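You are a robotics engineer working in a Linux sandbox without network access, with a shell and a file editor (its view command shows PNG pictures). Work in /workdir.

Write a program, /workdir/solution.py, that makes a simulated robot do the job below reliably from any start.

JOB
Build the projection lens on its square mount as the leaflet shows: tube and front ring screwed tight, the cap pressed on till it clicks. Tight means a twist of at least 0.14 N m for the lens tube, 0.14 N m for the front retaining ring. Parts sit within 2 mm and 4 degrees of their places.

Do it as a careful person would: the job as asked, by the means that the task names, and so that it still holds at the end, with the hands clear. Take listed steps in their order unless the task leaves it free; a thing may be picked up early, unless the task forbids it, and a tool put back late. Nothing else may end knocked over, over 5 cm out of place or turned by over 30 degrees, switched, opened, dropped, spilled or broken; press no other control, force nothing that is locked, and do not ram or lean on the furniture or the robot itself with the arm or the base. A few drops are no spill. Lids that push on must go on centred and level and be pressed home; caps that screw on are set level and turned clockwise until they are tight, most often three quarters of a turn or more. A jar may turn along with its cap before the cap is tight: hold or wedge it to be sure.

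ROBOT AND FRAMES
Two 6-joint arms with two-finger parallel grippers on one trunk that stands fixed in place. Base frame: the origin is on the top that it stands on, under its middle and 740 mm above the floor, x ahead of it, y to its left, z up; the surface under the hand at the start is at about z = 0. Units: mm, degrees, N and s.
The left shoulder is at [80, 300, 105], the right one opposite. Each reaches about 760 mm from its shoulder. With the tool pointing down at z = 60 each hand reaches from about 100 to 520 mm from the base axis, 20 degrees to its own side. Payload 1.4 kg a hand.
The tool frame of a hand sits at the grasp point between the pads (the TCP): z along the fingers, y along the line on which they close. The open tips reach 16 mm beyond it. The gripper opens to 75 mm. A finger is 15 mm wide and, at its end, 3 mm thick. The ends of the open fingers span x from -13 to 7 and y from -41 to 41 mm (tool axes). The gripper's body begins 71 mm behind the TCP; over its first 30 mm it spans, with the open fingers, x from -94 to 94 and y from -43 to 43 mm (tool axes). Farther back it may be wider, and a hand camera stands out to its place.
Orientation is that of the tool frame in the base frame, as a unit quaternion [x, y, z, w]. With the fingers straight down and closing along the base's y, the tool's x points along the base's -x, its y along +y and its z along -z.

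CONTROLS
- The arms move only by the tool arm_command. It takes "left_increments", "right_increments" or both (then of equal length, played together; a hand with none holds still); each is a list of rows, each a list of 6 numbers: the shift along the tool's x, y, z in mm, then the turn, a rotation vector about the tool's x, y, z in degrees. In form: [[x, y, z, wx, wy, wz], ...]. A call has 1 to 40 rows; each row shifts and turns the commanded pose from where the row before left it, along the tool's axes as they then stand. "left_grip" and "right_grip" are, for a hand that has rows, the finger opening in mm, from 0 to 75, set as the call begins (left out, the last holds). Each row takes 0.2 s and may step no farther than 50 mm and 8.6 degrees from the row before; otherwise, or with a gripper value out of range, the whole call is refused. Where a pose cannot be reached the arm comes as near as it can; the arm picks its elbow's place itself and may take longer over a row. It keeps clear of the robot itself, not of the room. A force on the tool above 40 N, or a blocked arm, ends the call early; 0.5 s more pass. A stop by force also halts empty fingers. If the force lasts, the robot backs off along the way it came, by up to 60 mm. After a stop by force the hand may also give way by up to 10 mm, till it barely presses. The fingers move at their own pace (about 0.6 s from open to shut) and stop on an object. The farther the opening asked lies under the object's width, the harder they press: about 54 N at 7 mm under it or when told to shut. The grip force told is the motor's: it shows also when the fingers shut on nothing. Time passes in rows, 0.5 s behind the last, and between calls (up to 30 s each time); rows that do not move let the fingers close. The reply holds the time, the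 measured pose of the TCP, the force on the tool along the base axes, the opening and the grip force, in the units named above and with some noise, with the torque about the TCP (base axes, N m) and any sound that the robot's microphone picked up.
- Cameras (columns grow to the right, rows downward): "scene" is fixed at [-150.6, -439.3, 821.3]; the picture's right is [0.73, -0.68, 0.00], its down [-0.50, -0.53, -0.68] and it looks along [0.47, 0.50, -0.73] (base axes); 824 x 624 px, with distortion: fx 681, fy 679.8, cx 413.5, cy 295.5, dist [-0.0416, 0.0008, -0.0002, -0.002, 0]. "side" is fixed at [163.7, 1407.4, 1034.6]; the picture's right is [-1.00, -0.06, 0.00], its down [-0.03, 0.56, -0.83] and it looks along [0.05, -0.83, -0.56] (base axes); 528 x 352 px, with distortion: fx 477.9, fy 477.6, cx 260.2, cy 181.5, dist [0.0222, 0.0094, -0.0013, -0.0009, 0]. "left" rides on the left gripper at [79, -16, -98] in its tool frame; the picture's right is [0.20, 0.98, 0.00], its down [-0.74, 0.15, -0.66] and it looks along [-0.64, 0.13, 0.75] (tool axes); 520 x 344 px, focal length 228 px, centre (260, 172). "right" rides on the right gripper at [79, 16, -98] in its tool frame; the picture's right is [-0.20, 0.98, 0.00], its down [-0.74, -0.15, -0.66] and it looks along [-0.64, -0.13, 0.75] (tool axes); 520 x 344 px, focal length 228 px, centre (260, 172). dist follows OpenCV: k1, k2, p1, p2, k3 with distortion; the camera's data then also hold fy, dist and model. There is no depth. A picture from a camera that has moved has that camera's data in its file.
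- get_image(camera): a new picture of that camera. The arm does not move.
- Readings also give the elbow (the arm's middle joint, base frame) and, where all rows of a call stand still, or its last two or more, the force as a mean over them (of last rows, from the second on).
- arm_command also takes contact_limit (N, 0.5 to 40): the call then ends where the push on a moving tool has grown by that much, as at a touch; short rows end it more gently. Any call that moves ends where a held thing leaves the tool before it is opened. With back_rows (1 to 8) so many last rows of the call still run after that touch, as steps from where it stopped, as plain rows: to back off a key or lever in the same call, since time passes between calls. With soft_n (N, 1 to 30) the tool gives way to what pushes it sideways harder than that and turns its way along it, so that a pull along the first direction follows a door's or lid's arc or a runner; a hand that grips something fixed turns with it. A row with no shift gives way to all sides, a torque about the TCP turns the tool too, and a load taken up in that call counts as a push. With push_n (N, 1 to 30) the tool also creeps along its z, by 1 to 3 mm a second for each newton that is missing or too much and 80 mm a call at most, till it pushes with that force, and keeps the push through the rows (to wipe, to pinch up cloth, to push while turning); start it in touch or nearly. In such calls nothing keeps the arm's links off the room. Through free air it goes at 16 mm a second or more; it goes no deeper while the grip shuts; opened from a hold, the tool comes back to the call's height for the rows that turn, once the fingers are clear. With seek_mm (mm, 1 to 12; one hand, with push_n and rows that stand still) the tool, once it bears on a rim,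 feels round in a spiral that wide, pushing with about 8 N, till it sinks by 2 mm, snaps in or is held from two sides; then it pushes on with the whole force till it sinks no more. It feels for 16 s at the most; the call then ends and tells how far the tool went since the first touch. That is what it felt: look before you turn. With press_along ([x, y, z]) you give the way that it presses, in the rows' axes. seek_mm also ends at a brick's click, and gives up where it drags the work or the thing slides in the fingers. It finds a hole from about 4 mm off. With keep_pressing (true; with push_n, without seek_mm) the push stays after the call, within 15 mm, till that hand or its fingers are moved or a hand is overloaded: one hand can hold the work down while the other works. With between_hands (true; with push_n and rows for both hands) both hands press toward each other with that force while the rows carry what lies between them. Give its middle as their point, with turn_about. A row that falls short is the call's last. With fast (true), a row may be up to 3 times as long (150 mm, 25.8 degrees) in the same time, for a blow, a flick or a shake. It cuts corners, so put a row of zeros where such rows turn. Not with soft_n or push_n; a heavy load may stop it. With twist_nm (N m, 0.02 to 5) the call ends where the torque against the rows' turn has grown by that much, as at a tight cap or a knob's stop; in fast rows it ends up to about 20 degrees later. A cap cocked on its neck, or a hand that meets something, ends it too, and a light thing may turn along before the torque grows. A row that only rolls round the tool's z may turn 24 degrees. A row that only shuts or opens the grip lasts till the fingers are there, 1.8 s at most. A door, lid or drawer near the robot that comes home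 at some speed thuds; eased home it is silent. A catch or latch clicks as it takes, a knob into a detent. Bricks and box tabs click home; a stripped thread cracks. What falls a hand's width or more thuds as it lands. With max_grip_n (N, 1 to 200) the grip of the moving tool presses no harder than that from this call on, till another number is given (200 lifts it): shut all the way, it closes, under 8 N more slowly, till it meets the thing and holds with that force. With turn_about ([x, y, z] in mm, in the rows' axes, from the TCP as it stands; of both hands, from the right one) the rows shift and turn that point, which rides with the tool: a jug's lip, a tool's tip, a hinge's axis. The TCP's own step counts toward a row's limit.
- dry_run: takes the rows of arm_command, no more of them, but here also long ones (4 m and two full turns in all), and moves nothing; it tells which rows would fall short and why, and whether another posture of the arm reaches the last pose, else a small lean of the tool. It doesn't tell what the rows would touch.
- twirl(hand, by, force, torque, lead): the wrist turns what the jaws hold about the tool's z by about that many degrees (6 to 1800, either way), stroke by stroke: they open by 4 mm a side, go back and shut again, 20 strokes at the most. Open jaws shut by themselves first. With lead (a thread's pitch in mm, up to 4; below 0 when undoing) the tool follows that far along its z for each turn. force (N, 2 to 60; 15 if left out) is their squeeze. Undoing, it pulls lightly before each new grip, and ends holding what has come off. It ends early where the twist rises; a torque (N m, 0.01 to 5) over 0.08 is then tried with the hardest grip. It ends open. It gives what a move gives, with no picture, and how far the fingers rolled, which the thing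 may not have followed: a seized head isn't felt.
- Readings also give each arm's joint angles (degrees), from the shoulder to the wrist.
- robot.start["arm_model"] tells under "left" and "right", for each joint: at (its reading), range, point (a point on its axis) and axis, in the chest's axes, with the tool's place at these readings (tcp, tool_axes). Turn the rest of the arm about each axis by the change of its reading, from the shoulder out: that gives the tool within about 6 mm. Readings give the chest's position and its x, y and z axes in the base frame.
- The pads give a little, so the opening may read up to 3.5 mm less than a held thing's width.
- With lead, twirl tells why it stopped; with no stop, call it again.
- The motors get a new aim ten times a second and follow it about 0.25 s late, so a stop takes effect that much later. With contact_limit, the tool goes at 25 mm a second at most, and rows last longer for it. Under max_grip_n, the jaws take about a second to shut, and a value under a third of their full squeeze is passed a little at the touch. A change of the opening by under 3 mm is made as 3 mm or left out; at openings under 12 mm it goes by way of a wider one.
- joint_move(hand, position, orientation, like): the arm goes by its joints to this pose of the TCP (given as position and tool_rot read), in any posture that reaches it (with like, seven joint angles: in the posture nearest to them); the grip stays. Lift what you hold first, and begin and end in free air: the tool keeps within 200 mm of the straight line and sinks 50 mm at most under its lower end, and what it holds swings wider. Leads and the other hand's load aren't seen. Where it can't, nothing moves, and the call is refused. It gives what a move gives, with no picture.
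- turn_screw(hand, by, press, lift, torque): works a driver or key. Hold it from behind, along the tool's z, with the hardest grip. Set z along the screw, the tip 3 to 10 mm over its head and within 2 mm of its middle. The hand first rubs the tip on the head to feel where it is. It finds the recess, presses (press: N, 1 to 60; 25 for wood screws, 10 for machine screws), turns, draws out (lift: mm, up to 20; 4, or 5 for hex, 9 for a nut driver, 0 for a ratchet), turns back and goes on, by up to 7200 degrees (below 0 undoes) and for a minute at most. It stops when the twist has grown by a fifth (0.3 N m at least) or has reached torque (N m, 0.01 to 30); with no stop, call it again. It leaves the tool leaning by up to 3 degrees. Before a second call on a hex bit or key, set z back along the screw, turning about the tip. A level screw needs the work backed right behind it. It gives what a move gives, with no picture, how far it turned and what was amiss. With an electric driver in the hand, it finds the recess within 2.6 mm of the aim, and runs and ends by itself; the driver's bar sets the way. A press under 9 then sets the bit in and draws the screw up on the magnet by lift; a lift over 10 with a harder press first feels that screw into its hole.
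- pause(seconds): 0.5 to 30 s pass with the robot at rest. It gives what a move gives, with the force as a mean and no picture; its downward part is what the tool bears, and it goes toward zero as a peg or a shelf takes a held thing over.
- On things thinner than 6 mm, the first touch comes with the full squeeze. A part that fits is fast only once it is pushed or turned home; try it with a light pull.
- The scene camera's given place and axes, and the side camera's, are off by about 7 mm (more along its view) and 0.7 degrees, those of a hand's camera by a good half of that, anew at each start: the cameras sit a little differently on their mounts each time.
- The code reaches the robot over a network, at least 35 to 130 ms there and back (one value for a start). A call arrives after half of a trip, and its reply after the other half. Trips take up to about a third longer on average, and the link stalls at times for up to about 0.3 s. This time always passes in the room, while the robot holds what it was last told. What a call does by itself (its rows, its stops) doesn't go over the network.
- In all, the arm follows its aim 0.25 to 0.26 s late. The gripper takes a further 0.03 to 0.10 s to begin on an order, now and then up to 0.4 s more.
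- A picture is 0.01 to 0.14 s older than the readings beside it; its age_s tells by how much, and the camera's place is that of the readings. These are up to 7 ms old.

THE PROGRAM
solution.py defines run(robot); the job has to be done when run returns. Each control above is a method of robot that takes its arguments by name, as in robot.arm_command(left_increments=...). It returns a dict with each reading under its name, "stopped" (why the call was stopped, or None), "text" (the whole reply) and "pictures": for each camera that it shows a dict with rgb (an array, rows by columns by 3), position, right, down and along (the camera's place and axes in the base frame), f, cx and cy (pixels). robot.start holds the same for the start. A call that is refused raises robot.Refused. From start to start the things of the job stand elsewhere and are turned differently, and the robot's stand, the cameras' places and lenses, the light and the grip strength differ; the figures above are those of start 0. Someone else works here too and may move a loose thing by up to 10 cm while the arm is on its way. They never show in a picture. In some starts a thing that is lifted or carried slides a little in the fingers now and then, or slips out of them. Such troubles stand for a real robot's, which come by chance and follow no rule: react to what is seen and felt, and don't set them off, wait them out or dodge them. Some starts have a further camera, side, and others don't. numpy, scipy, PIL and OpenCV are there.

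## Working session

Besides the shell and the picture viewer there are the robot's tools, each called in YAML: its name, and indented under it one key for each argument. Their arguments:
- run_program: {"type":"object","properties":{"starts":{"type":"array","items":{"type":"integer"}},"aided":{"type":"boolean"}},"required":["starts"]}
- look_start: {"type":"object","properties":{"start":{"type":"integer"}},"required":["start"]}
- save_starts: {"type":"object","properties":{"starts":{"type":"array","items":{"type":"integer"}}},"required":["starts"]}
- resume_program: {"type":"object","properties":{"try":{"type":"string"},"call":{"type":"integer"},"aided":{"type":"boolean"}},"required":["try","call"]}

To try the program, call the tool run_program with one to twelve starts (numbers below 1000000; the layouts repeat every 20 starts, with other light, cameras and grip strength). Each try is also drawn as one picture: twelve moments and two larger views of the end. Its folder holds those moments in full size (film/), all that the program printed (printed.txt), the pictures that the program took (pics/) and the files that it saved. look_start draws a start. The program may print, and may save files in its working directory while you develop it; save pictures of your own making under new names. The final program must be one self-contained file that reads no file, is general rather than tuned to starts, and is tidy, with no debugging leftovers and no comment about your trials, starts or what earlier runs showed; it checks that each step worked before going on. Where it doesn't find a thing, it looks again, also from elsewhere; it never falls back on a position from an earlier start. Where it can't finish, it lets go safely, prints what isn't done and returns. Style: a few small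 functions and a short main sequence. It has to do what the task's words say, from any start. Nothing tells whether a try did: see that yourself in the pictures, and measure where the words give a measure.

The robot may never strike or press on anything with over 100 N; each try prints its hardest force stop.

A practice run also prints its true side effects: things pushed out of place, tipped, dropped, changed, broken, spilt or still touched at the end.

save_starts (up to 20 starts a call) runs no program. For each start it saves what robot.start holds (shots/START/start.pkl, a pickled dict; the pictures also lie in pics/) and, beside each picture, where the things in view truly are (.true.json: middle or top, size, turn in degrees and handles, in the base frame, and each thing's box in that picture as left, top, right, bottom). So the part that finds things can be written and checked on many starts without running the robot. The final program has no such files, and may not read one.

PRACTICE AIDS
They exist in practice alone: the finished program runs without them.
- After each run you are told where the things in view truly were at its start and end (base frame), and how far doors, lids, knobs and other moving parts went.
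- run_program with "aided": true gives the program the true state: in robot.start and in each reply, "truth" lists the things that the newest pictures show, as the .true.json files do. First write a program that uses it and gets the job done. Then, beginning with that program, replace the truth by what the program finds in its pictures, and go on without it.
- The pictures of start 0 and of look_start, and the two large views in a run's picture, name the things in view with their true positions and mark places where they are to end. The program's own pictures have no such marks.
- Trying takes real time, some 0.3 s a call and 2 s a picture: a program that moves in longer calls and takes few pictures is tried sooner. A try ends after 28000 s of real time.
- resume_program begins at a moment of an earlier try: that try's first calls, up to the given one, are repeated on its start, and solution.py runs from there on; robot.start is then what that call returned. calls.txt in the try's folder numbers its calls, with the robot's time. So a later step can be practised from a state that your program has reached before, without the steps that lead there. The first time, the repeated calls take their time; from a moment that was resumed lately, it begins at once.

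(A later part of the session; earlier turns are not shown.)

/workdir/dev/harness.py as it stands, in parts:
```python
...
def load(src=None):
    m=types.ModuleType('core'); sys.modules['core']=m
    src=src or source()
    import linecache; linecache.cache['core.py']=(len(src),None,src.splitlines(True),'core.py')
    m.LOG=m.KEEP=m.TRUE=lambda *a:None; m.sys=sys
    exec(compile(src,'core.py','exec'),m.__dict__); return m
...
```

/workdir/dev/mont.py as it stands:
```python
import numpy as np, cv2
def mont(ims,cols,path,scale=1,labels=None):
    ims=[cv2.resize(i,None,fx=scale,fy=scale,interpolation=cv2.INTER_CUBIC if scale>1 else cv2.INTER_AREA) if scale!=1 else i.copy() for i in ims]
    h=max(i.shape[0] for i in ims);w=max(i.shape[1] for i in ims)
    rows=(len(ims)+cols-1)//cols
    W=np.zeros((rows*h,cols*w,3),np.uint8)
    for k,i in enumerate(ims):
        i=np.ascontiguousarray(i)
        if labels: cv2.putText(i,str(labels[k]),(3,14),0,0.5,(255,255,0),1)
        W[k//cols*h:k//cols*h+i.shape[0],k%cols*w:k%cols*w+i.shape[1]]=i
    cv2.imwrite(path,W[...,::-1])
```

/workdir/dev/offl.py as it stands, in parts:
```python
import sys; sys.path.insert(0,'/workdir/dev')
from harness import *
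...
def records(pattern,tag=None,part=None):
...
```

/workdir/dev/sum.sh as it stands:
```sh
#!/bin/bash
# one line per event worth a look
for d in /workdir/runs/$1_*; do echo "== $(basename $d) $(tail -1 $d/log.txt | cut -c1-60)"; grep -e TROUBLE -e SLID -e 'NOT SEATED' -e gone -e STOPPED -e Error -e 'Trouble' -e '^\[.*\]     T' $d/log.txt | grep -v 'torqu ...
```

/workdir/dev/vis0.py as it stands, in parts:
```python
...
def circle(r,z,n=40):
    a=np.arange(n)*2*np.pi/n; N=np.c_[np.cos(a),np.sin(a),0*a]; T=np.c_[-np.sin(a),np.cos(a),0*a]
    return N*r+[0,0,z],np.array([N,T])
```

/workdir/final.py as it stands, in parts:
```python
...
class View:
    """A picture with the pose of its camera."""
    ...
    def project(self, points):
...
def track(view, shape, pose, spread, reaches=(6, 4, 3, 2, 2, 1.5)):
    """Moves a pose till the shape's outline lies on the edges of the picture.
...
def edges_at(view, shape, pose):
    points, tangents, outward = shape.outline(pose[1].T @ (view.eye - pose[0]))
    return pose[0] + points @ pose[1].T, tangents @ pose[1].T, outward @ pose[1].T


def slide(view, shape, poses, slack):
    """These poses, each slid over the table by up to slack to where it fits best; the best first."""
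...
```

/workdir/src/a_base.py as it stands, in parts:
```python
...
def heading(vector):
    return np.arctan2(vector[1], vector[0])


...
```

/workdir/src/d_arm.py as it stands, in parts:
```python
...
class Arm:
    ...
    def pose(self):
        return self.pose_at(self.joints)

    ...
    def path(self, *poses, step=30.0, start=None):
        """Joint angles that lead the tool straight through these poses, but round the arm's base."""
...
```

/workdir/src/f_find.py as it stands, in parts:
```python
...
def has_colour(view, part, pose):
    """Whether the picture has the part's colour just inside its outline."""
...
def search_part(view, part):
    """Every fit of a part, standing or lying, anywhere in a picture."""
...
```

run_program:
  starts: [40,41,42,43,44,45,46,47,48,49,50,51]
  aided: true

```text
start 40: the program ran to its end; ended at 1132 s after 564 calls; force stops 0; side effects: none; picture: runs/031_start40/film.png
truly, at the start (base frame, mm): blue lens cell middle [406.0, 75.0, 8.0], turned -148.0 degrees; spacer ring middle [382.0, -163.0, 8.0], turned -123.0 degrees; gold lens cell middle [208.0, 210.0, 9.0], turned -142.0 degrees; aperture stop middle [314.0, -61.0, 7.0], turned 142.0 degrees; red lens cell middle [251.0, 42.0, 7.0], turned -166.0 degrees; ribbed grip ring middle [210.0, 370.0, 13.0], turned 163.0 degrees; lens tube middle [393.0, -332.0, 23.0], turned 89.0 degrees; front retaining ring middle [380.0, -57.0, 10.0], turned -85.0 degrees; orange dust cap middle [392.0, 311.0, 6.0], turned 161.0 degrees; square lens mount middle [330.0, 40.0, 16.0], turned -90.0 degrees; dust blower middle [665.0, -310.0, 66.0], turned -90.0 degrees; sealed lens paper pack middle [660.0, 430.0, 23.0], turned -85.0 degrees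; lens leaflet middle [627.0, 60.0, 133.0], turned -97.0 degrees
truly, at the end (base frame, mm): blue lens cell middle [330.0, 39.0, 27.0], turned 11.0 degrees; gold lens cell middle [330.0, 39.0, 50.0], turned -155.0 degrees; aperture stop middle [330.0, 39.0, 61.0], turned -163.0 degrees; red lens cell middle [330.0, 39.0, 71.0], turned -54.0 degrees; ribbed grip ring middle [330.0, 40.0, 42.0], turned 53.0 degrees; lens tube middle [330.0, 40.0, 47.0], turned -9.0 degrees; front retaining ring middle [330.0, 40.0, 82.0], turned -113.0 degrees; orange dust cap middle [330.0, 40.0, 91.0], turned 114.0 degrees; square lens mount middle [330.0, 40.0, 16.0], turned -90.0 degrees; sealed lens paper pack middle [660.0, 430.0, 23.0], turned -85.0 degrees; dust blower middle [665.0, -310.0, 66.0], turned -90.0 degrees; lens leaflet middle [627.0, 60.0, 133.0], turned -97.0 degrees
The lens is built: tube and front ring are tight, and the cap has clicked.

start 41: the program ran to its end; ended at 1164 s after 572 calls; force stops 0; side effects: none; picture: runs/031_start41/film.png
truly, at the start (base frame, mm): blue lens cell middle [230.0, 81.0, 8.0], turned 81.0 degrees; spacer ring middle [414.0, -169.0, 8.0], turned -96.0 degrees; gold lens cell middle [167.0, -119.0, 9.0], turned -109.0 degrees; aperture stop middle [360.0, -36.0, 7.0], turned -2.0 degrees; red lens cell middle [201.0, -10.0, 7.0], turned 163.0 degrees; ribbed grip ring middle [393.0, 352.0, 13.0], turned 40.0 degrees; lens tube middle [238.0, -203.0, 23.0], turned -105.0 degrees; front retaining ring middle [251.0, -101.0, 10.0], turned -61.0 degrees; orange dust cap middle [293.0, 165.0, 6.0], turned -110.0 degrees; dust blower middle [665.0, -310.0, 66.0], turned -90.0 degrees;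 square lens mount middle [330.0, 40.0, 16.0], turned -90.0 degrees; sealed lens paper pack middle [660.0, 430.0, 23.0], turned -85.0 degrees; lens leaflet middle [610.0, 59.0, 133.0], turned -88.0 degrees
truly, at the end (base frame, mm): blue lens cell middle [330.0, 40.0, 27.0], turned 88.0 degrees; spacer ring middle [330.0, 40.0, 38.0], turned -100.0 degrees; gold lens cell middle [330.0, 41.0, 50.0], turned -79.0 degrees; aperture stop middle [330.0, 40.0, 61.0], turned -162.0 degrees; red lens cell middle [330.0, 40.0, 71.0], turned -176.0 degrees; ribbed grip ring middle [329.0, 40.0, 42.0], turned -10.0 degrees; lens tube middle [330.0, 40.0, 47.0], turned 34.0 degrees; front retaining ring middle [330.0, 40.0, 82.0], turned -41.0 degrees; orange dust cap middle [330.0, 40.0, 91.0], turned -138.0 degrees; square lens mount middle [330.0, 40.0, 16.0], turned -91.0 degrees; sealed lens paper pack middle [660.0, 430.0, 23.0], turned -85.0 degrees; dust blower middle [665.0, -310.0, 66.0], turned -90.0 degrees
The lens is built: tube and front ring are tight, and the cap has clicked.

start 42: the program ran to its end; ended at 1087 s after 550 calls; force stops 0; side effects: none; picture: runs/031_start42/film.png
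truly, at the start (base frame, mm): blue lens cell middle [102.0, -111.0, 8.0], turned 7.0 degrees; spacer ring middle [220.0, -258.0, 8.0], turned -105.0 degrees; gold lens cell middle [198.0, 216.0, 9.0], turned 113.0 degrees; aperture stop middle [173.0, -90.0, 7.0], turned -122.0 degrees; red lens cell middle [302.0, -76.0, 7.0], turned -121.0 degrees; ribbed grip ring middle [162.0, 120.0, 13.0], turned -69.0 degrees; lens tube middle [221.0, -494.0, 23.0], turned 138.0 degrees; front retaining ring middle [173.0, -345.0, 10.0], turned -117.0 degrees; orange dust cap middle [297.0, 23.0, 6.0], turned -108.0 degrees; sealed lens paper pack middle [560.0, 230.0, 23.0], turned -85.0 degrees; lens leaflet middle [496.0, -87.0, 133.0], turned -86.0 degrees; square lens mount middle [230.0, -160.0, 16.0], turned -90.0 degrees; dust blower middle [565.0, -510.0, 66.0], turned -90.0 degrees; rework bin middle [560.0, 620.0, 38.0], turned -90.0 degrees
truly, at the end (base frame, mm): blue lens cell middle [230.0, -160.0, 27.0], turned -31.0 degrees; spacer ring middle [230.0, -160.0, 38.0], turned -115.0 degrees; gold lens cell middle [229.0, -160.0, 50.0], turned 30.0 degrees; aperture stop middle [230.0, -160.0, 61.0], turned -177.0 degrees; red lens cell middle [230.0, -160.0, 71.0], turned -177.0 degrees; ribbed grip ring middle [229.0, -160.0, 42.0], turned -65.0 degrees; lens tube middle [230.0, -160.0, 47.0], turned -38.0 degrees; front retaining ring middle [230.0, -160.0, 82.0], turned -32.0 degrees; orange dust cap middle [230.0, -160.0, 91.0], turned -154.0 degrees; square lens mount middle [230.0, -160.0, 16.0], turned -91.0 degrees; sealed lens paper pack middle [560.0, 230.0, 23.0], turned -85.0 degrees; lens leaflet middle [496.0, -87.0, 133.0], turned -86.0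 degrees; dust blower middle [565.0, -510.0, 66.0], turned -90.0 degrees
The lens is built: tube and front ring are tight, and the cap has clicked.

start 43: the program ran to its end; ended at 1121 s after 664 calls; force stops 0; side effects: none; picture: runs/031_start43/film.png
truly, at the start (base frame, mm): blue lens cell middle [166.0, -73.0, 8.0], turned -117.0 degrees; spacer ring middle [322.0, -402.0, 8.0], turned 7.0 degrees; gold lens cell middle [398.0, -67.0, 9.0], turned -15.0 degrees; aperture stop middle [290.0, -310.0, 7.0], turned 173.0 degrees; red lens cell middle [401.0, 214.0, 7.0], turned 29.0 degrees; ribbed grip ring middle [261.0, 65.0, 13.0], turned -60.0 degrees; lens tube middle [314.0, -520.0, 23.0], turned 91.0 degrees; front retaining ring middle [143.0, -340.0, 10.0], turned -91.0 degrees; orange dust cap middle [328.0, -42.0, 6.0], turned -78.0 degrees; lens leaflet middle [572.0, -190.0, 133.0], turned -89.0 degrees; square lens mount middle [280.0, -160.0, 16.0], turned -90.0 degrees; sealed lens paper pack middle [610.0, 230.0, 23.0], turned -85.0 degrees; dust blower middle [615.0, -510.0, 66.0], turned -90.0 degrees; rework bin middle [610.0, 620.0, 38.0], turned -90.0 degrees
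truly, at the end (base frame, mm): blue lens cell middle [280.0, -160.0, 27.0], turned -159.0 degrees; spacer ring middle [280.0, -160.0, 38.0], turned 60.0 degrees; gold lens cell middle [280.0, -160.0, 50.0], turned -88.0 degrees; aperture stop middle [279.0, -160.0, 61.0], turned -153.0 degrees; red lens cell middle [280.0, -160.0, 71.0], turned -85.0 degrees; ribbed grip ring middle [280.0, -160.0, 42.0], turned -87.0 degrees; lens tube middle [280.0, -160.0, 47.0], turned -64.0 degrees; front retaining ring middle [280.0, -160.0, 82.0], turned -11.0 degrees; orange dust cap middle [280.0, -160.0, 91.0], turned -43.0 degrees; square lens mount middle [280.0, -160.0, 16.0], turned -91.0 degrees; lens leaflet middle [572.0, -190.0, 133.0], turned -89.0 degrees; sealed lens paper pack middle [610.0, 230.0, 23.0], turned -85.0 degrees; dust blower middle [615.0, -510.0, 66.0], turned -90.0 degrees
The lens is built: tube and front ring are tight, and the cap has clicked.

start 44: the program ran to its end; ended at 1456 s after 797 calls; force stops 0; side effects: none; picture: runs/031_start44/film.png
truly, at the start (base frame, mm): blue lens cell middle [327.0, 154.0, 8.0], turned -29.0 degrees; spacer ring middle [399.0, -302.0, 8.0], turned -97.0 degrees; gold lens cell middle [222.0, -341.0, 9.0], turned 151.0 degrees; aperture stop middle [380.0, -191.0, 7.0], turned 135.0 degrees; red lens cell middle [122.0, -114.0, 7.0], turned 45.0 degrees; ribbed grip ring middle [369.0, 67.0, 13.0], turned -74.0 degrees; lens tube middle [380.0, -543.0, 23.0], turned -93.0 degrees; front retaining ring middle [180.0, -426.0, 10.0], turned -117.0 degrees; orange dust cap middle [220.0, -40.0, 6.0], turned -70.0 degrees; lens leaflet middle [561.0, -288.0, 133.0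], turned -99.0 degrees; square lens mount middle [280.0, -210.0, 16.0], turned -90.0 degrees; sealed lens paper pack middle [610.0, 180.0, 23.0], turned -85.0 degrees; rework bin middle [610.0, 570.0, 38.0], turned -90.0 degrees
truly, at the end (base frame, mm): blue lens cell middle [280.0, -210.0, 27.0], turned -138.0 degrees; spacer ring middle [280.0, -210.0, 38.0], turned 34.0 degrees; gold lens cell middle [280.0, -210.0, 50.0], turned -169.0 degrees; aperture stop middle [280.0, -210.0, 61.0], turned 50.0 degrees; red lens cell middle [280.0, -210.0, 71.0], turned -7.0 degrees; ribbed grip ring middle [369.0, 67.0, 13.0], turned -74.0 degrees; lens tube middle [380.0, -543.0, 23.0], turned -93.0 degrees; front retaining ring middle [180.0, -426.0, 10.0], turned -117.0 degrees; orange dust cap middle [220.0, -40.0, 6.0], turned -70.0 degrees; square lens mount middle [280.0, -210.0, 16.0], turned -90.0 degrees; lens leaflet middle [561.0, -288.0, 133.0], turned -99.0 degrees; sealed lens paper pack middle [610.0, 180.0, 23.0], turned -85.0 degrees; dust blower middle [615.0, -560.0, 66.0], turned -90.0 degrees; rework bin middle [610.0, 570.0, 38.0], turned -90.0 degrees
Gave up, since the lens tube could not be put on. Not done: put on the lens tube, screw tight the lens tube, put on the ribbed grip ring, put on the front retaining ring, screw tight the front retaining ring, put on the orange dust cap, press home the orange dust cap.

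start 45: the program ran to its end; ended at 1117 s after 590 calls; force stops 0; side effects: none; picture: runs/031_start45/film.png
truly, at the start (base frame, mm): blue lens cell middle [366.0, 69.0, 8.0], turned 19.0 degrees; spacer ring middle [272.0, -229.0, 8.0], turned -87.0 degrees; gold lens cell middle [403.0, -185.0, 9.0], turned -107.0 degrees; aperture stop middle [197.0, -152.0, 7.0], turned -132.0 degrees; red lens cell middle [267.0, 182.0, 7.0], turned 135.0 degrees; ribbed grip ring middle [418.0, 197.0, 13.0], turned 25.0 degrees; lens tube middle [461.0, -450.0, 23.0], turned -9.0 degrees; front retaining ring middle [255.0, -337.0, 10.0], turned -112.0 degrees; orange dust cap middle [434.0, 12.0, 6.0], turned 0.0 degrees; square lens mount middle [330.0, -110.0, 16.0], turned -90.0 degrees; sealed lens paper pack middle [660.0, 280.0, 23.0], turned -85.0 degrees; lens leaflet middle [603.0, -51.0, 133.0], turned -96.0 degrees; dust blower middle [665.0, -460.0, 66.0], turned -90.0 degrees
truly, at the end (base frame, mm): blue lens cell middle [330.0, -110.0, 27.0], turned 4.0 degrees; aperture stop middle [331.0, -110.0, 61.0], turned -130.0 degrees; red lens cell middle [330.0, -110.0, 71.0], turned 61.0 degrees; ribbed grip ring middle [329.0, -110.0, 42.0], turned 10.0 degrees; lens tube middle [330.0, -110.0, 47.0], turned -80.0 degrees; front retaining ring middle [330.0, -110.0, 82.0], turned -68.0 degrees; orange dust cap middle [330.0, -110.0, 91.0], turned -62.0 degrees; square lens mount middle [330.0, -110.0, 16.0], turned -91.0 degrees; dust blower middle [665.0, -460.0, 66.0], turned -90.0 degrees; sealed lens paper pack middle [660.0, 280.0, 23.0], turned -85.0 degrees
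The lens is built: tube and front ring are tight, and the cap has clicked.

start 46: the program ran to its end; ended at 1111 s after 576 calls; force stops 0; side effects: none; picture: runs/031_start46/film.png
truly, at the start (base frame, mm): blue lens cell middle [269.0, 24.0, 8.0], turned 136.0 degrees; spacer ring middle [446.0, -382.0, 8.0], turned -172.0 degrees; gold lens cell middle [256.0, -44.0, 9.0], turned 84.0 degrees; aperture stop middle [413.0, -112.0, 7.0], turned 80.0 degrees; red lens cell middle [334.0, -57.0, 7.0], turned -31.0 degrees; ribbed grip ring middle [438.0, 127.0, 13.0], turned -94.0 degrees; lens tube middle [316.0, -459.0, 23.0], turned -95.0 degrees; front retaining ring middle [442.0, -241.0, 10.0], turned -79.0 degrees; orange dust cap middle [465.0, 2.0, 6.0], turned -74.0 degrees; square lens mount middle [330.0, -160.0, 16.0], turned -90.0 degrees; lens leaflet middle [624.0, -113.0, 133.0], turned -88.0 degrees; sealed lens paper pack middle [660.0, 230.0, 23.0], turned -85.0 degrees; rework bin middle [660.0, 620.0, 38.0], turned -90.0 degrees
truly, at the end (base frame, mm): blue lens cell middle [330.0, -160.0, 27.0], turned 103.0 degrees; spacer ring middle [329.0, -160.0, 38.0], turned -32.0 degrees; gold lens cell middle [330.0, -160.0, 50.0], turned 57.0 degrees; aperture stop middle [330.0, -160.0, 61.0], turned 97.0 degrees; red lens cell middle [330.0, -160.0, 71.0], turned -51.0 degrees; ribbed grip ring middle [330.0, -161.0, 42.0], turned -68.0 degrees; lens tube middle [330.0, -160.0, 47.0], turned -159.0 degrees; front retaining ring middle [330.0, -160.0, 82.0], turned 44.0 degrees; orange dust cap middle [330.0, -160.0, 91.0], turned -98.0 degrees; square lens mount middle [330.0, -160.0, 16.0], turned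 -91.0 degrees; lens leaflet middle [624.0, -113.0, 133.0], turned -88.0 degrees
The lens is built: tube and front ring are tight, and the cap has clicked.

start 47: the program ran to its end; ended at 1160 s after 577 calls; force stops 0; side effects: none; picture: runs/031_start47/film.png
truly, at the start (base frame, mm): blue lens cell middle [288.0, -26.0, 8.0], turned -117.0 degrees; spacer ring middle [418.0, -307.0, 8.0], turned 108.0 degrees; gold lens cell middle [308.0, -202.0, 9.0], turned 12.0 degrees; aperture stop middle [202.0, -382.0, 7.0], turned -97.0 degrees; red lens cell middle [289.0, 214.0, 7.0], turned -133.0 degrees; ribbed grip ring middle [414.0, 131.0, 13.0], turned 100.0 degrees; lens tube middle [466.0, -436.0, 23.0], turned -129.0 degrees; front retaining ring middle [431.0, -232.0, 10.0], turned -100.0 degrees; orange dust cap middle [408.0, -28.0, 6.0], turned 21.0 degrees; square lens mount middle [330.0, -110.0, 16.0], turned -90.0 degrees; sealed lens paper pack middle [660.0, 280.0, 23.0], turned -85.0 degrees; lens leaflet middle [610.0, -86.0, 133.0], turned -96.0 degrees; dust blower middle [665.0, -460.0, 66.0], turned -90.0 degrees
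truly, at the end (base frame, mm): blue lens cell middle [330.0, -110.0, 27.0], turned -147.0 degrees; spacer ring middle [329.0, -110.0, 38.0], turned 146.0 degrees; gold lens cell middle [329.0, -110.0, 50.0], turned -5.0 degrees; aperture stop middle [329.0, -110.0, 61.0], turned -20.0 degrees; red lens cell middle [329.0, -110.0, 71.0], turned 152.0 degrees; ribbed grip ring middle [329.0, -110.0, 42.0], turned 64.0 degrees; lens tube middle [330.0, -110.0, 47.0], turned 131.0 degrees; front retaining ring middle [330.0, -110.0, 82.0], turned 180.0 degrees; orange dust cap middle [330.0, -110.0, 91.0], turned -42.0 degrees; square lens mount middle [330.0, -110.0, 16.0], turned -91.0 degrees; sealed lens paper pack middle [660.0, 280.0, 23.0], turned -85.0 degrees
The lens is built: tube and front ring are tight, and the cap has clicked.

start 48: the program ran to its end; ended at 1086 s after 546 calls; force stops 0; side effects: none; picture: runs/031_start48/film.png
truly, at the start (base frame, mm): blue lens cell middle [266.0, -51.0, 8.0], turned 168.0 degrees; spacer ring middle [394.0, -34.0, 8.0], turned -64.0 degrees; gold lens cell middle [149.0, 10.0, 9.0], turned 34.0 degrees; aperture stop middle [209.0, 10.0, 7.0], turned -94.0 degrees; red lens cell middle [451.0, -122.0, 7.0], turned 16.0 degrees; ribbed grip ring middle [378.0, 354.0, 13.0], turned -59.0 degrees; lens tube middle [221.0, -169.0, 23.0], turned 149.0 degrees; front retaining ring middle [306.0, -138.0, 10.0], turned -92.0 degrees; orange dust cap middle [279.0, 192.0, 6.0], turned 139.0 degrees; dust blower middle [665.0, -310.0, 66.0], turned -90.0 degrees; square lens mount middle [330.0, 40.0, 16.0], turned -90.0 degrees; sealed lens paper pack middle [660.0, 430.0, 23.0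], turned -85.0 degrees; lens leaflet middle [623.0, 48.0, 133.0], turned -96.0 degrees
truly, at the end (base frame, mm): blue lens cell middle [330.0, 40.0, 27.0], turned 179.0 degrees; spacer ring middle [330.0, 40.0, 38.0], turned -36.0 degrees; gold lens cell middle [330.0, 41.0, 50.0], turned -14.0 degrees; aperture stop middle [330.0, 40.0, 61.0], turned -75.0 degrees; red lens cell middle [330.0, 40.0, 71.0], turned 95.0 degrees; ribbed grip ring middle [330.0, 40.0, 42.0], turned -118.0 degrees; lens tube middle [330.0, 40.0, 47.0], turned 16.0 degrees; front retaining ring middle [330.0, 40.0, 82.0], turned 120.0 degrees; orange dust cap middle [330.0, 40.0, 91.0], turned 122.0 degrees; square lens mount middle [330.0, 40.0, 16.0], turned -90.0 degrees; sealed lens paper pack middle [660.0, 430.0, 23.0], turned -85.0 degrees; dust blower middle [665.0, -310.0, 66.0], turned -90.0 degrees
The lens is built: tube and front ring are tight, and the cap has clicked.

start 49: the program ran to its end; ended at 1160 s after 571 calls; force stops 0; side effects: none; picture: runs/031_start49/film.png
truly, at the start (base frame, mm): blue lens cell middle [255.0, 182.0, 8.0], turned 90.0 degrees; spacer ring middle [392.0, -170.0, 8.0], turned -33.0 degrees; gold lens cell middle [365.0, -41.0, 9.0], turned 35.0 degrees; aperture stop middle [456.0, -31.0, 7.0], turned -40.0 degrees; red lens cell middle [184.0, 135.0, 7.0], turned -23.0 degrees; ribbed grip ring middle [368.0, 380.0, 13.0], turned 2.0 degrees; lens tube middle [352.0, -251.0, 23.0], turned 47.0 degrees; front retaining ring middle [253.0, -65.0, 10.0], turned -76.0 degrees; orange dust cap middle [447.0, 216.0, 6.0], turned -58.0 degrees; dust blower middle [665.0, -310.0, 66.0], turned -90.0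 degrees; square lens mount middle [330.0, 40.0, 16.0], turned -90.0 degrees; sealed lens paper pack middle [660.0, 430.0, 23.0], turned -85.0 degrees; lens leaflet middle [615.0, -25.0, 133.0], turned -91.0 degrees
truly, at the end (base frame, mm): blue lens cell middle [330.0, 40.0, 27.0], turned 78.0 degrees; spacer ring middle [329.0, 40.0, 38.0], turned -37.0 degrees; gold lens cell middle [330.0, 41.0, 50.0], turned 77.0 degrees; aperture stop middle [330.0, 40.0, 61.0], turned 56.0 degrees; red lens cell middle [330.0, 41.0, 71.0], turned -10.0 degrees; ribbed grip ring middle [330.0, 40.0, 42.0], turned -55.0 degrees; lens tube middle [330.0, 40.0, 47.0], turned -32.0 degrees; front retaining ring middle [330.0, 40.0, 82.0], turned -59.0 degrees; orange dust cap middle [330.0, 40.0, 91.0], turned 56.0 degrees; square lens mount middle [330.0, 40.0, 16.0], turned -91.0 degrees; sealed lens paper pack middle [660.0, 430.0, 23.0], turned -85.0 degrees; dust blower middle [665.0, -310.0, 66.0], turned -90.0 degrees
The lens is built: tube and front ring are tight, and the cap has clicked.

start 50: the program ran to its end; ended at 1123 s after 574 calls; force stops 0; side effects: none; picture: runs/031_start50/film.png
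truly, at the start (base frame, mm): blue lens cell middle [273.0, 131.0, 8.0], turned -140.0 degrees; spacer ring middle [306.0, -184.0, 8.0], turned -89.0 degrees; gold lens cell middle [460.0, 313.0, 9.0], turned -176.0 degrees; aperture stop middle [401.0, 103.0, 7.0], turned -87.0 degrees; red lens cell middle [255.0, 61.0, 7.0], turned -110.0 degrees; ribbed grip ring middle [247.0, 343.0, 13.0], turned -102.0 degrees; lens tube middle [371.0, -305.0, 23.0], turned 77.0 degrees; front retaining ring middle [230.0, -89.0, 10.0], turned -60.0 degrees; orange dust cap middle [385.0, 238.0, 6.0], turned -150.0 degrees; dust blower middle [665.0, -310.0, 66.0], turned -90.0 degrees; square lens mount middle [330.0, 40.0, 16.0], turned -90.0 degrees; lens leaflet middle [604.0, 80.0, 133.0], turned -90.0 degrees; sealed lens paper pack middle [660.0, 430.0, 23.0], turned -85.0 degrees
truly, at the end (base frame, mm): blue lens cell middle [330.0, 40.0, 27.0], turned -149.0 degrees; spacer ring middle [330.0, 41.0, 38.0], turned -21.0 degrees; gold lens cell middle [331.0, 40.0, 50.0], turned 31.0 degrees; red lens cell middle [330.0, 40.0, 71.0], turned 3.0 degrees; ribbed grip ring middle [330.0, 40.0, 42.0], turned 140.0 degrees; lens tube middle [330.0, 40.0, 47.0], turned 54.0 degrees; front retaining ring middle [330.0, 40.0, 82.0], turned -38.0 degrees; orange dust cap middle [330.0, 40.0, 91.0], turned 177.0 degrees; square lens mount middle [330.0, 40.0, 16.0], turned -91.0 degrees; lens leaflet middle [604.0, 80.0, 133.0], turned -90.0 degrees; sealed lens paper pack middle [660.0, 430.0, 23.0], turned -85.0 degrees; dust blower middle [665.0, -310.0, 66.0], turned -90.0 degrees
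The lens is built: tube and front ring are tight, and the cap has clicked.

start 51: the program ran to its end; ended at 1079 s after 544 calls; force stops 0; side effects: none; picture: runs/031_start51/film.png
truly, at the start (base frame, mm): blue lens cell middle [251.0, 78.0, 8.0], turned -58.0 degrees; spacer ring middle [348.0, -69.0, 8.0], turned 176.0 degrees; gold lens cell middle [332.0, 299.0, 9.0], turned 177.0 degrees; aperture stop middle [411.0, 112.0, 7.0], turned -136.0 degrees; red lens cell middle [234.0, -78.0, 7.0], turned -11.0 degrees; ribbed grip ring middle [403.0, 360.0, 13.0], turned -140.0 degrees; lens tube middle [348.0, -260.0, 32.0], turned -81.0 degrees; front retaining ring middle [239.0, -160.0, 10.0], turned -39.0 degrees; orange dust cap middle [352.0, 219.0, 6.0], turned -58.0 degrees; dust blower middle [665.0, -310.0, 66.0], turned -90.0 degrees; square lens mount middle [330.0, 40.0, 16.0], turned -90.0 degrees; sealed lens paper pack middle [660.0, 430.0, 23.0], turned -85.0 degrees; lens leaflet middle [626.0, 69.0, 133.0], turned -86.0 degrees
truly, at the end (base frame, mm): blue lens cell middle [330.0, 40.0, 27.0], turned -70.0 degrees; spacer ring middle [330.0, 40.0, 38.0], turned -172.0 degrees; gold lens cell middle [330.0, 40.0, 50.0], turned 128.0 degrees; aperture stop middle [330.0, 39.0, 61.0], turned -174.0 degrees; red lens cell middle [329.0, 39.0, 71.0], turned 22.0 degrees; ribbed grip ring middle [330.0, 40.0, 42.0], turned 176.0 degrees; lens tube middle [330.0, 40.0, 47.0], turned 1.0 degrees; front retaining ring middle [330.0, 40.0, 82.0], turned 180.0 degrees; orange dust cap middle [330.0, 40.0, 91.0], turned 4.0 degrees; square lens mount middle [330.0, 40.0, 16.0], turned -90.0 degrees; dust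 blower middle [665.0, -310.0, 66.0], turned -90.0 degrees; sealed lens paper pack middle [660.0, 430.0, 23.0], turned -85.0 degrees
The lens is built: tube and front ring are tight, and the cap has clicked.
```

```bash
cd /workdir; dev/sum.sh 031 130 | uniq | awk '/^==/{n=0} {if(n++<9) print}'; grep -v -e '   step' -e desc -e travel runs/031_start44/log.txt | sed -n '/after red/,$p' | head -14 | cut -c1-170; grep cal runs/031_start44/log.txt
```

```text
== 031_start40 [564 p95 1132s] END
[251 p59 452s]   gone T[  63.  -372.    -8.5] 94 89.0
== 031_start41 [572 p88 1164s] END
[197 p50 363s] TROUBLE the fingers did not close on the aperture stop
[198 p51 363s]     T[  61.  -132.     0.5] 0 -2.0
[205 p52 375s]   NOT SEATED aperture stop 0.52 [-3.99  3.41 57.32] 9.34
== 031_start42 [550 p76 1087s] END
== 031_start43 [664 p85 1121s] END
[52 p24 93s]   gone T[-124.   146.     0.5] 0 -120.0
[238 p52 417s]   gone T[  34.  -360.    -8.5] 94 91.0
== 031_start44 [797 p266 1456s] END
[380 p122 671s] TROUBLE the lens tube was not found within reach
[381 p123 671s]     T[ 100.  -333.    -8.5] 94 -93.0
[388 p124 681s]   NOT SEATED lens tube 0.42 [ 4.83 -5.95 17.15] 7.17
[434 p140 773s] TROUBLE the fingers did not close on the lens tube
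[435 p141 773s]     T[ 100.  -333.    -8.5] 94 -93.0
[442 p142 781s]   NOT SEATED lens tube 0.42 [ 5.78 -5.94 17.49] 7.73
[487 p158 874s] TROUBLE the fingers did not close on the lens tube
[488 p159 874s]     T[ 100.  -333.    -8.5] 94 -93.0
== 031_start45 [590 p73 1117s] END
== 031_start46 [576 p78 1111s] END
== 031_start47 [577 p86 1160s] END
[99 p36 177s]   gone T[  20. -174.    0.] 0 116.0
== 031_start48 [546 p76 1086s] END
[117 p32 196s] STOPPED stopped in row 8 (left hand): the held thing left the tool; the commanded pose is now the measured one
[117 p32 196s] TROUBLE stopped in row 8 (left hand): the held thing left the tool; the commanded pose is now the measured one
[118 p33 196s]     T[-95.  -16.    0.5] 0 39.0
[125 p34 207s]   NOT SEATED gold lens cell 0.39 [-6.41  4.03 44.34] 7.51
== 031_start49 [571 p81 1160s] END
[191 p47 368s]   SLID 0.6
== 031_start50 [574 p79 1123s] END
== 031_start51 [544 p78 1079s] END
[245 p58 412s]   after red lens cell 0.78 [-0.87 -0.01  0.69] 0.81 3.67 True T[-1.  0. 64.] 0 -9.0
[380 p122 671s] TROUBLE the lens tube was not found within reach
[381 p123 671s]     T[ 100.  -333.    -8.5] 94 -93.0
[388 p124 681s]   after lens tube 0.19 [0.85 3.95 0.02] 0.4 17.39 False T[ 100.  -333.    -8.5] 94 -93.0
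[388 p124 681s]   NOT SEATED lens tube 0.42 [ 4.83 -5.95 17.15] 7.17
[423 p140 749s] plan lens tube right [ 274.33 -220.32   16.91] False roll 0.0 lean 0.0 None
[434 p140 773s]   grip 33.1 [-0.4   2.1  -0.28]
[434 p140 773s] TROUBLE the fingers did not close on the lens tube
[435 p141 773s]     T[ 100.  -333.    -8.5] 94 -93.0
[442 p142 781s]   after lens tube 0.28 [-0.58  3.29  0.16] 0.38 16.22 False T[ 100.  -333.    -8.5] 94 -93.0
[442 p142 781s]   NOT SEATED lens tube 0.42 [ 5.78 -5.94 17.49] 7.73
[477 p158 851s] plan lens tube right [ 274.93 -220.71   17.21] False roll 0.0 lean 0.0 None
[487 p158 874s]   grip 33.1 [-1.4   2.49 -0.79]
[487 p158 874s] TROUBLE the fingers did not close on the lens tube
[11 p5 19s] cal left 0.99 [14.93 19.16  1.98]
[13 p6 21s] cal left 0.63 [ 2.57 -0.44 -0.36]
[15 p7 22s] cal left 0.95 [-1.2   0.34  0.47]
[17 p8 24s] cal left 0.89 [ 1.65  0.07 -0.57]
[26 p12 42s] cal right 1.0 [ 8.37 -3.53 -2.81]
[28 p13 44s] cal right 0.9 [ 0.34 -0.29  0.53]
[30 p14 48s] cal right 0.99 [-0.47 -0.04  0.19]
[32 p15 50s] cal right 0.95 [-0.6   0.29  0.34]
```

```bash
cd /workdir && python3 dev/plan20.py 4 5 7 | cut -c1-260; ls runs/031_start44/pics | wc -l
```

```text
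4 blu:l15/0>(180,45)-9/0 r0/0 | spa:r-105/0 | gol:r0/0 | ape:r90/0 | red:r0/0 | len:r-56/17>(354,-485)-103/17 r78/47>(330,-480)-105/47 r0/0 | rib:r74/0 | fro:r0/0 | ora:r0/0 1.2s
5 blu:r0/-10 | spa:r0/0 | gol:r75/0 | ape:r0/0 | red:l0/0>(180,45)-5/0 r0/0 | len:r12/30>(364,-482)86/30 r85/41>(355,-480)12/-53 r0/0 | rib:l-58/0>(230,20)7/0 r4/0 | fro:r0/0 | ora:r105/10@90 2.1s
7 blu:r15/0 | spa:r-105/0 | gol:r30/0 | ape:r0/0 | red:l0/0>(180,45)4/0 r0/0 | len:r70/47>(380,-405)-100/47 r0/0 | rib:l-43/0>(230,20)-8/0 r4/0 | fro:r105/0 | ora:r45/0 1.6s
540
```

```bash
cd /workdir && cat > /tmp/a.py <<'E'
import sys; sys.path.insert(0,'/workdir/dev')
from offl import *
import json
from PIL import Image
ims=[];lab=[]
fs=sorted(glob.glob('/workdir/runs/031_start44/pics/*right.png'))
for f in fs[1:9]:
    ims.append(np.array(Image.open(f).convert('RGB'))); lab.append(f[-14:])
for r in ('031_start40','031_start43','028_start15'):
    for d in list(records(r,'pick',TUBE))[:1]:
        v=d['view']; im=d['pic']['rgb'].copy()
        for u in v.project(edges_at(v,TUBE,d['extra'])[0]): cv2.circle(im,tuple(np.rint(u).astype(int).tolist()),0,(0,255,0),-1)
        po=slide(v,TUBE,[d['extra']],15)[0]; f=track(v,TUBE,po,[6, 6, 3, 0.005, 0.005, 0.2], (6, 4, 3, 2, 1.5))
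        print(r,d['n'],has_colour(v,TUBE,po),f.match,has_colour(v,TUBE,f.pose),heading(d['extra'][1][:,2])/DEG,[(round(x.match,2),round(heading(x.pose[1][:,2])/DEG)) for x in search_part(v,TUBE)])
        ims.append(im); lab.append(r)
mont(ims,3,'/tmp/m.png',1,lab)
E
python3 /tmp/a.py
```

```text
031_start40 251 True 0.3582872748374939 True 89.8251268973562 []
031_start43 238 True 0.3475942313671112 True 90.19050283378812 [(0.55, 91)]
028_start15 261 False 0.5348837375640869 True -160.0324155078763 [(0.53, -161)]
```

View /tmp/m.png

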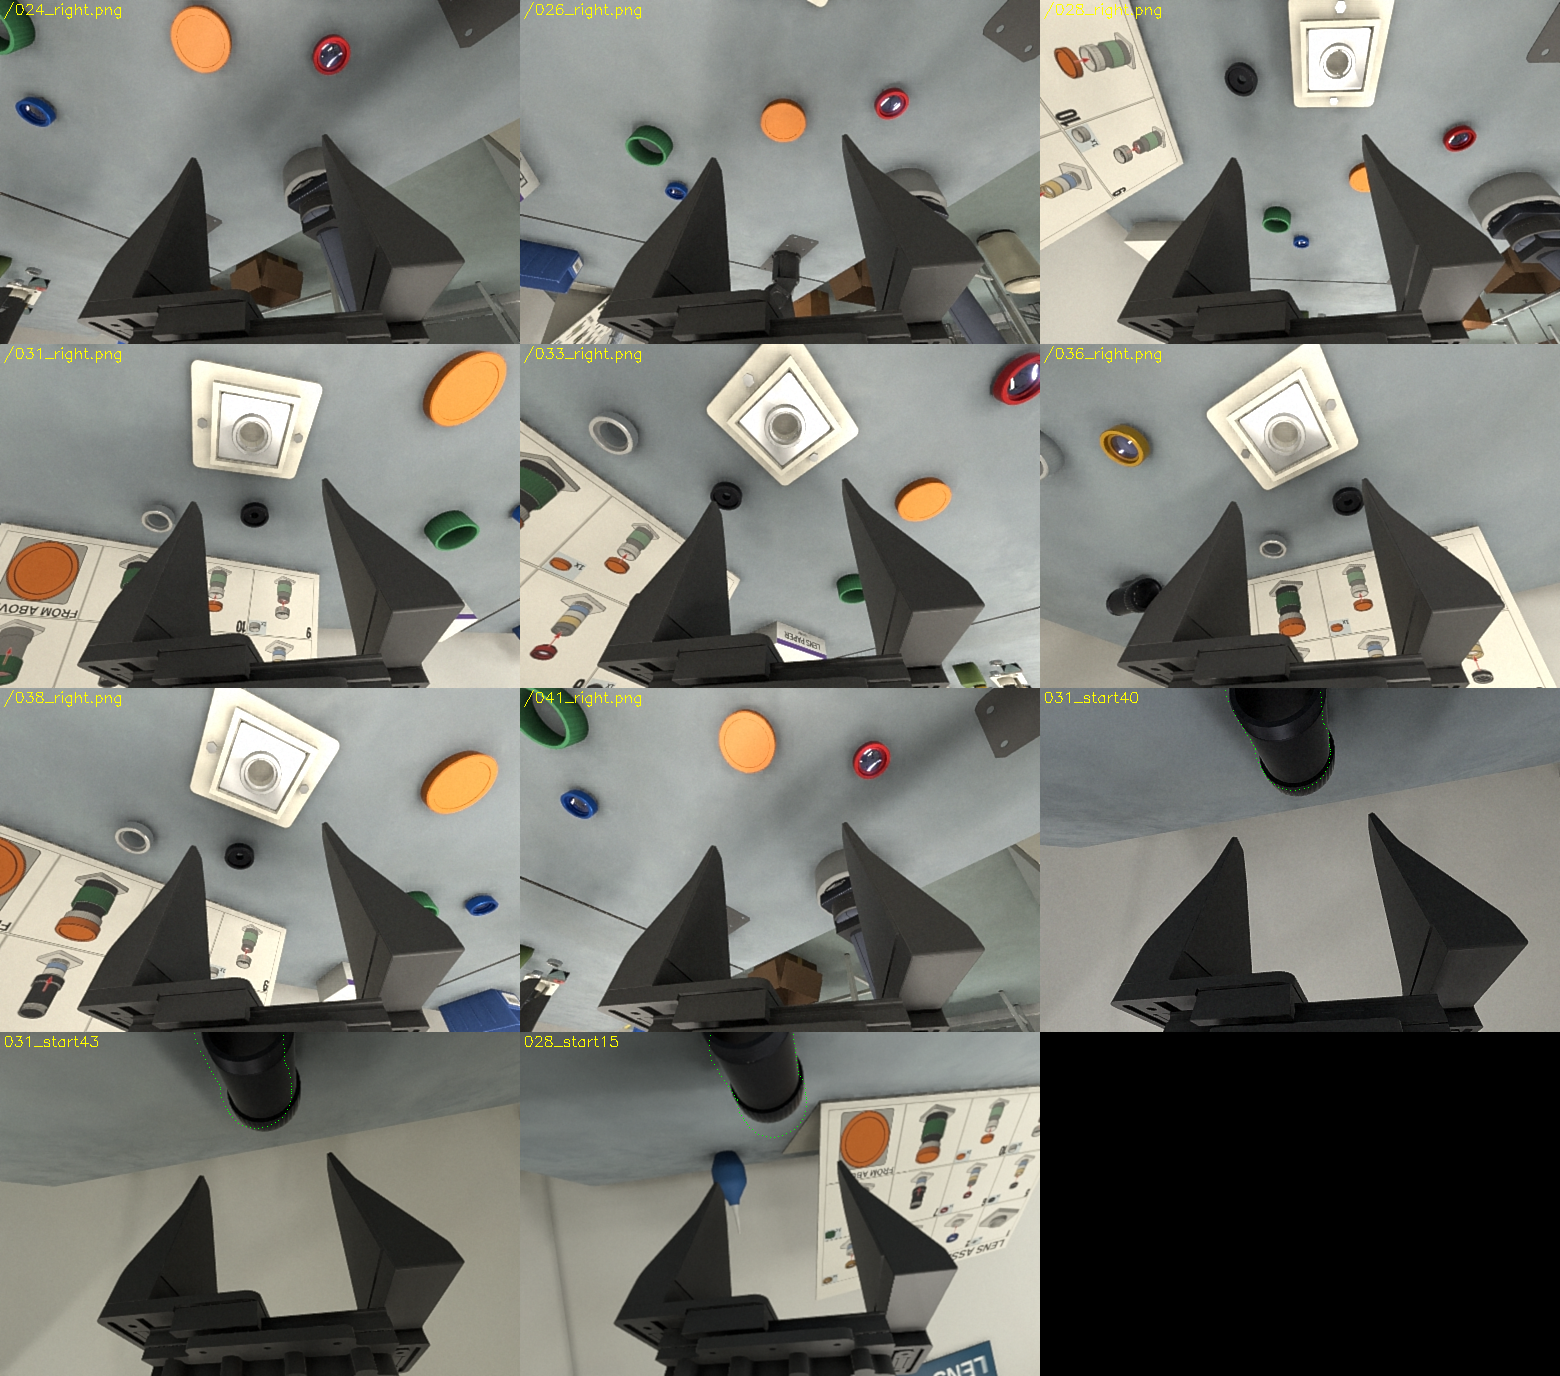

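```bash
cd /workdir && cat > /tmp/a.py <<'E'
import sys; sys.path.insert(0,'/workdir/dev')
from offl import *
import json
from PIL import Image
ims=[];lab=[]
fs=sorted(glob.glob('/workdir/runs/031_start44/pics/*right.png'))
for f in fs[10:16]:
    pic=json.load(open(f[:-3]+'json')); pic['rgb']=np.array(Image.open(f).convert('RGB'))
    v=View(pic); print(f[-14:],v.eye,[(round(x.match,2),x.pose[0]) for x in search_part(v,TUBE)])
    ims.append(pic['rgb']); lab.append(f[-14:])
mont(ims,3,'/tmp/m.png',1,lab)
E
python3 /tmp/a.py; grep -v -e '   step' -e desc -e travel runs/031_start41/log.txt | sed -n '/plan aperture/,/plan red/p' | cut -c1-170 | head -12
```

```text
/046_right.png [ 315.3 -280.8  257.6] []
/048_right.png [ 325.9 -371.8  260.9] []
/051_right.png [ 232.6 -336.1  253.1] [(0.57, array([ 390.82, -529.7 ,   29.02]))]
/053_right.png [ 255.1 -125.1  250.4] []
/056_right.png [ 345.5 -189.8  249.3] []
/058_right.png [ 309.8 -286.9  249.2] []
[190 p49 343s] plan aperture stop left [373.72 -36.95   1.25] False roll -15.0 lean 0.0 None
[193 p50 351s]   look 0.94 [-3.01  1.44 -0.01] [0.02 0.02 0.09] T[ 30.  -76.    0.5] 0 -2.0
[197 p50 363s]   grip 0.6 [-0.25  0.68 -0.19]
[197 p50 363s] TROUBLE the fingers did not close on the aperture stop
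[198 p51 363s]     T[  61.  -132.     0.5] 0 -2.0
[205 p52 375s]   after aperture stop 0.41 [ 1.44 -1.82  0.4 ] 0.41 2.85 False T[  61.  -132.     0.5] 0 -2.0
[205 p52 375s]   NOT SEATED aperture stop 0.52 [-3.99  3.41 57.32] 9.34
[209 p54 383s]   after gold lens cell 0.96 [ 0.99 -1.59  0.07] 0.95 2.84 True T[ 1.  -1.  42.5] 0 -77.0
[210 p54 383s] plan aperture stop left [404.84 -97.03  -5.54] False roll -104.78 lean 10.0 None
[213 p55 393s]   look 0.86 [-1.22  3.72  8.66] [-0.    0.    0.01] T[  61.  -132.     0.5] 0 -2.0
[219 p55 413s]   grip 33.2 [-0.42  0.11  1.08]
[224 p56 431s]   held 33.2 0.57 [-1.54 -0.15 22.47] [ 0.54  0.2  -0.46] [ 0.01 -0.15  0.  ] T[ 0.   2.  79.5] 1 -161.0
```

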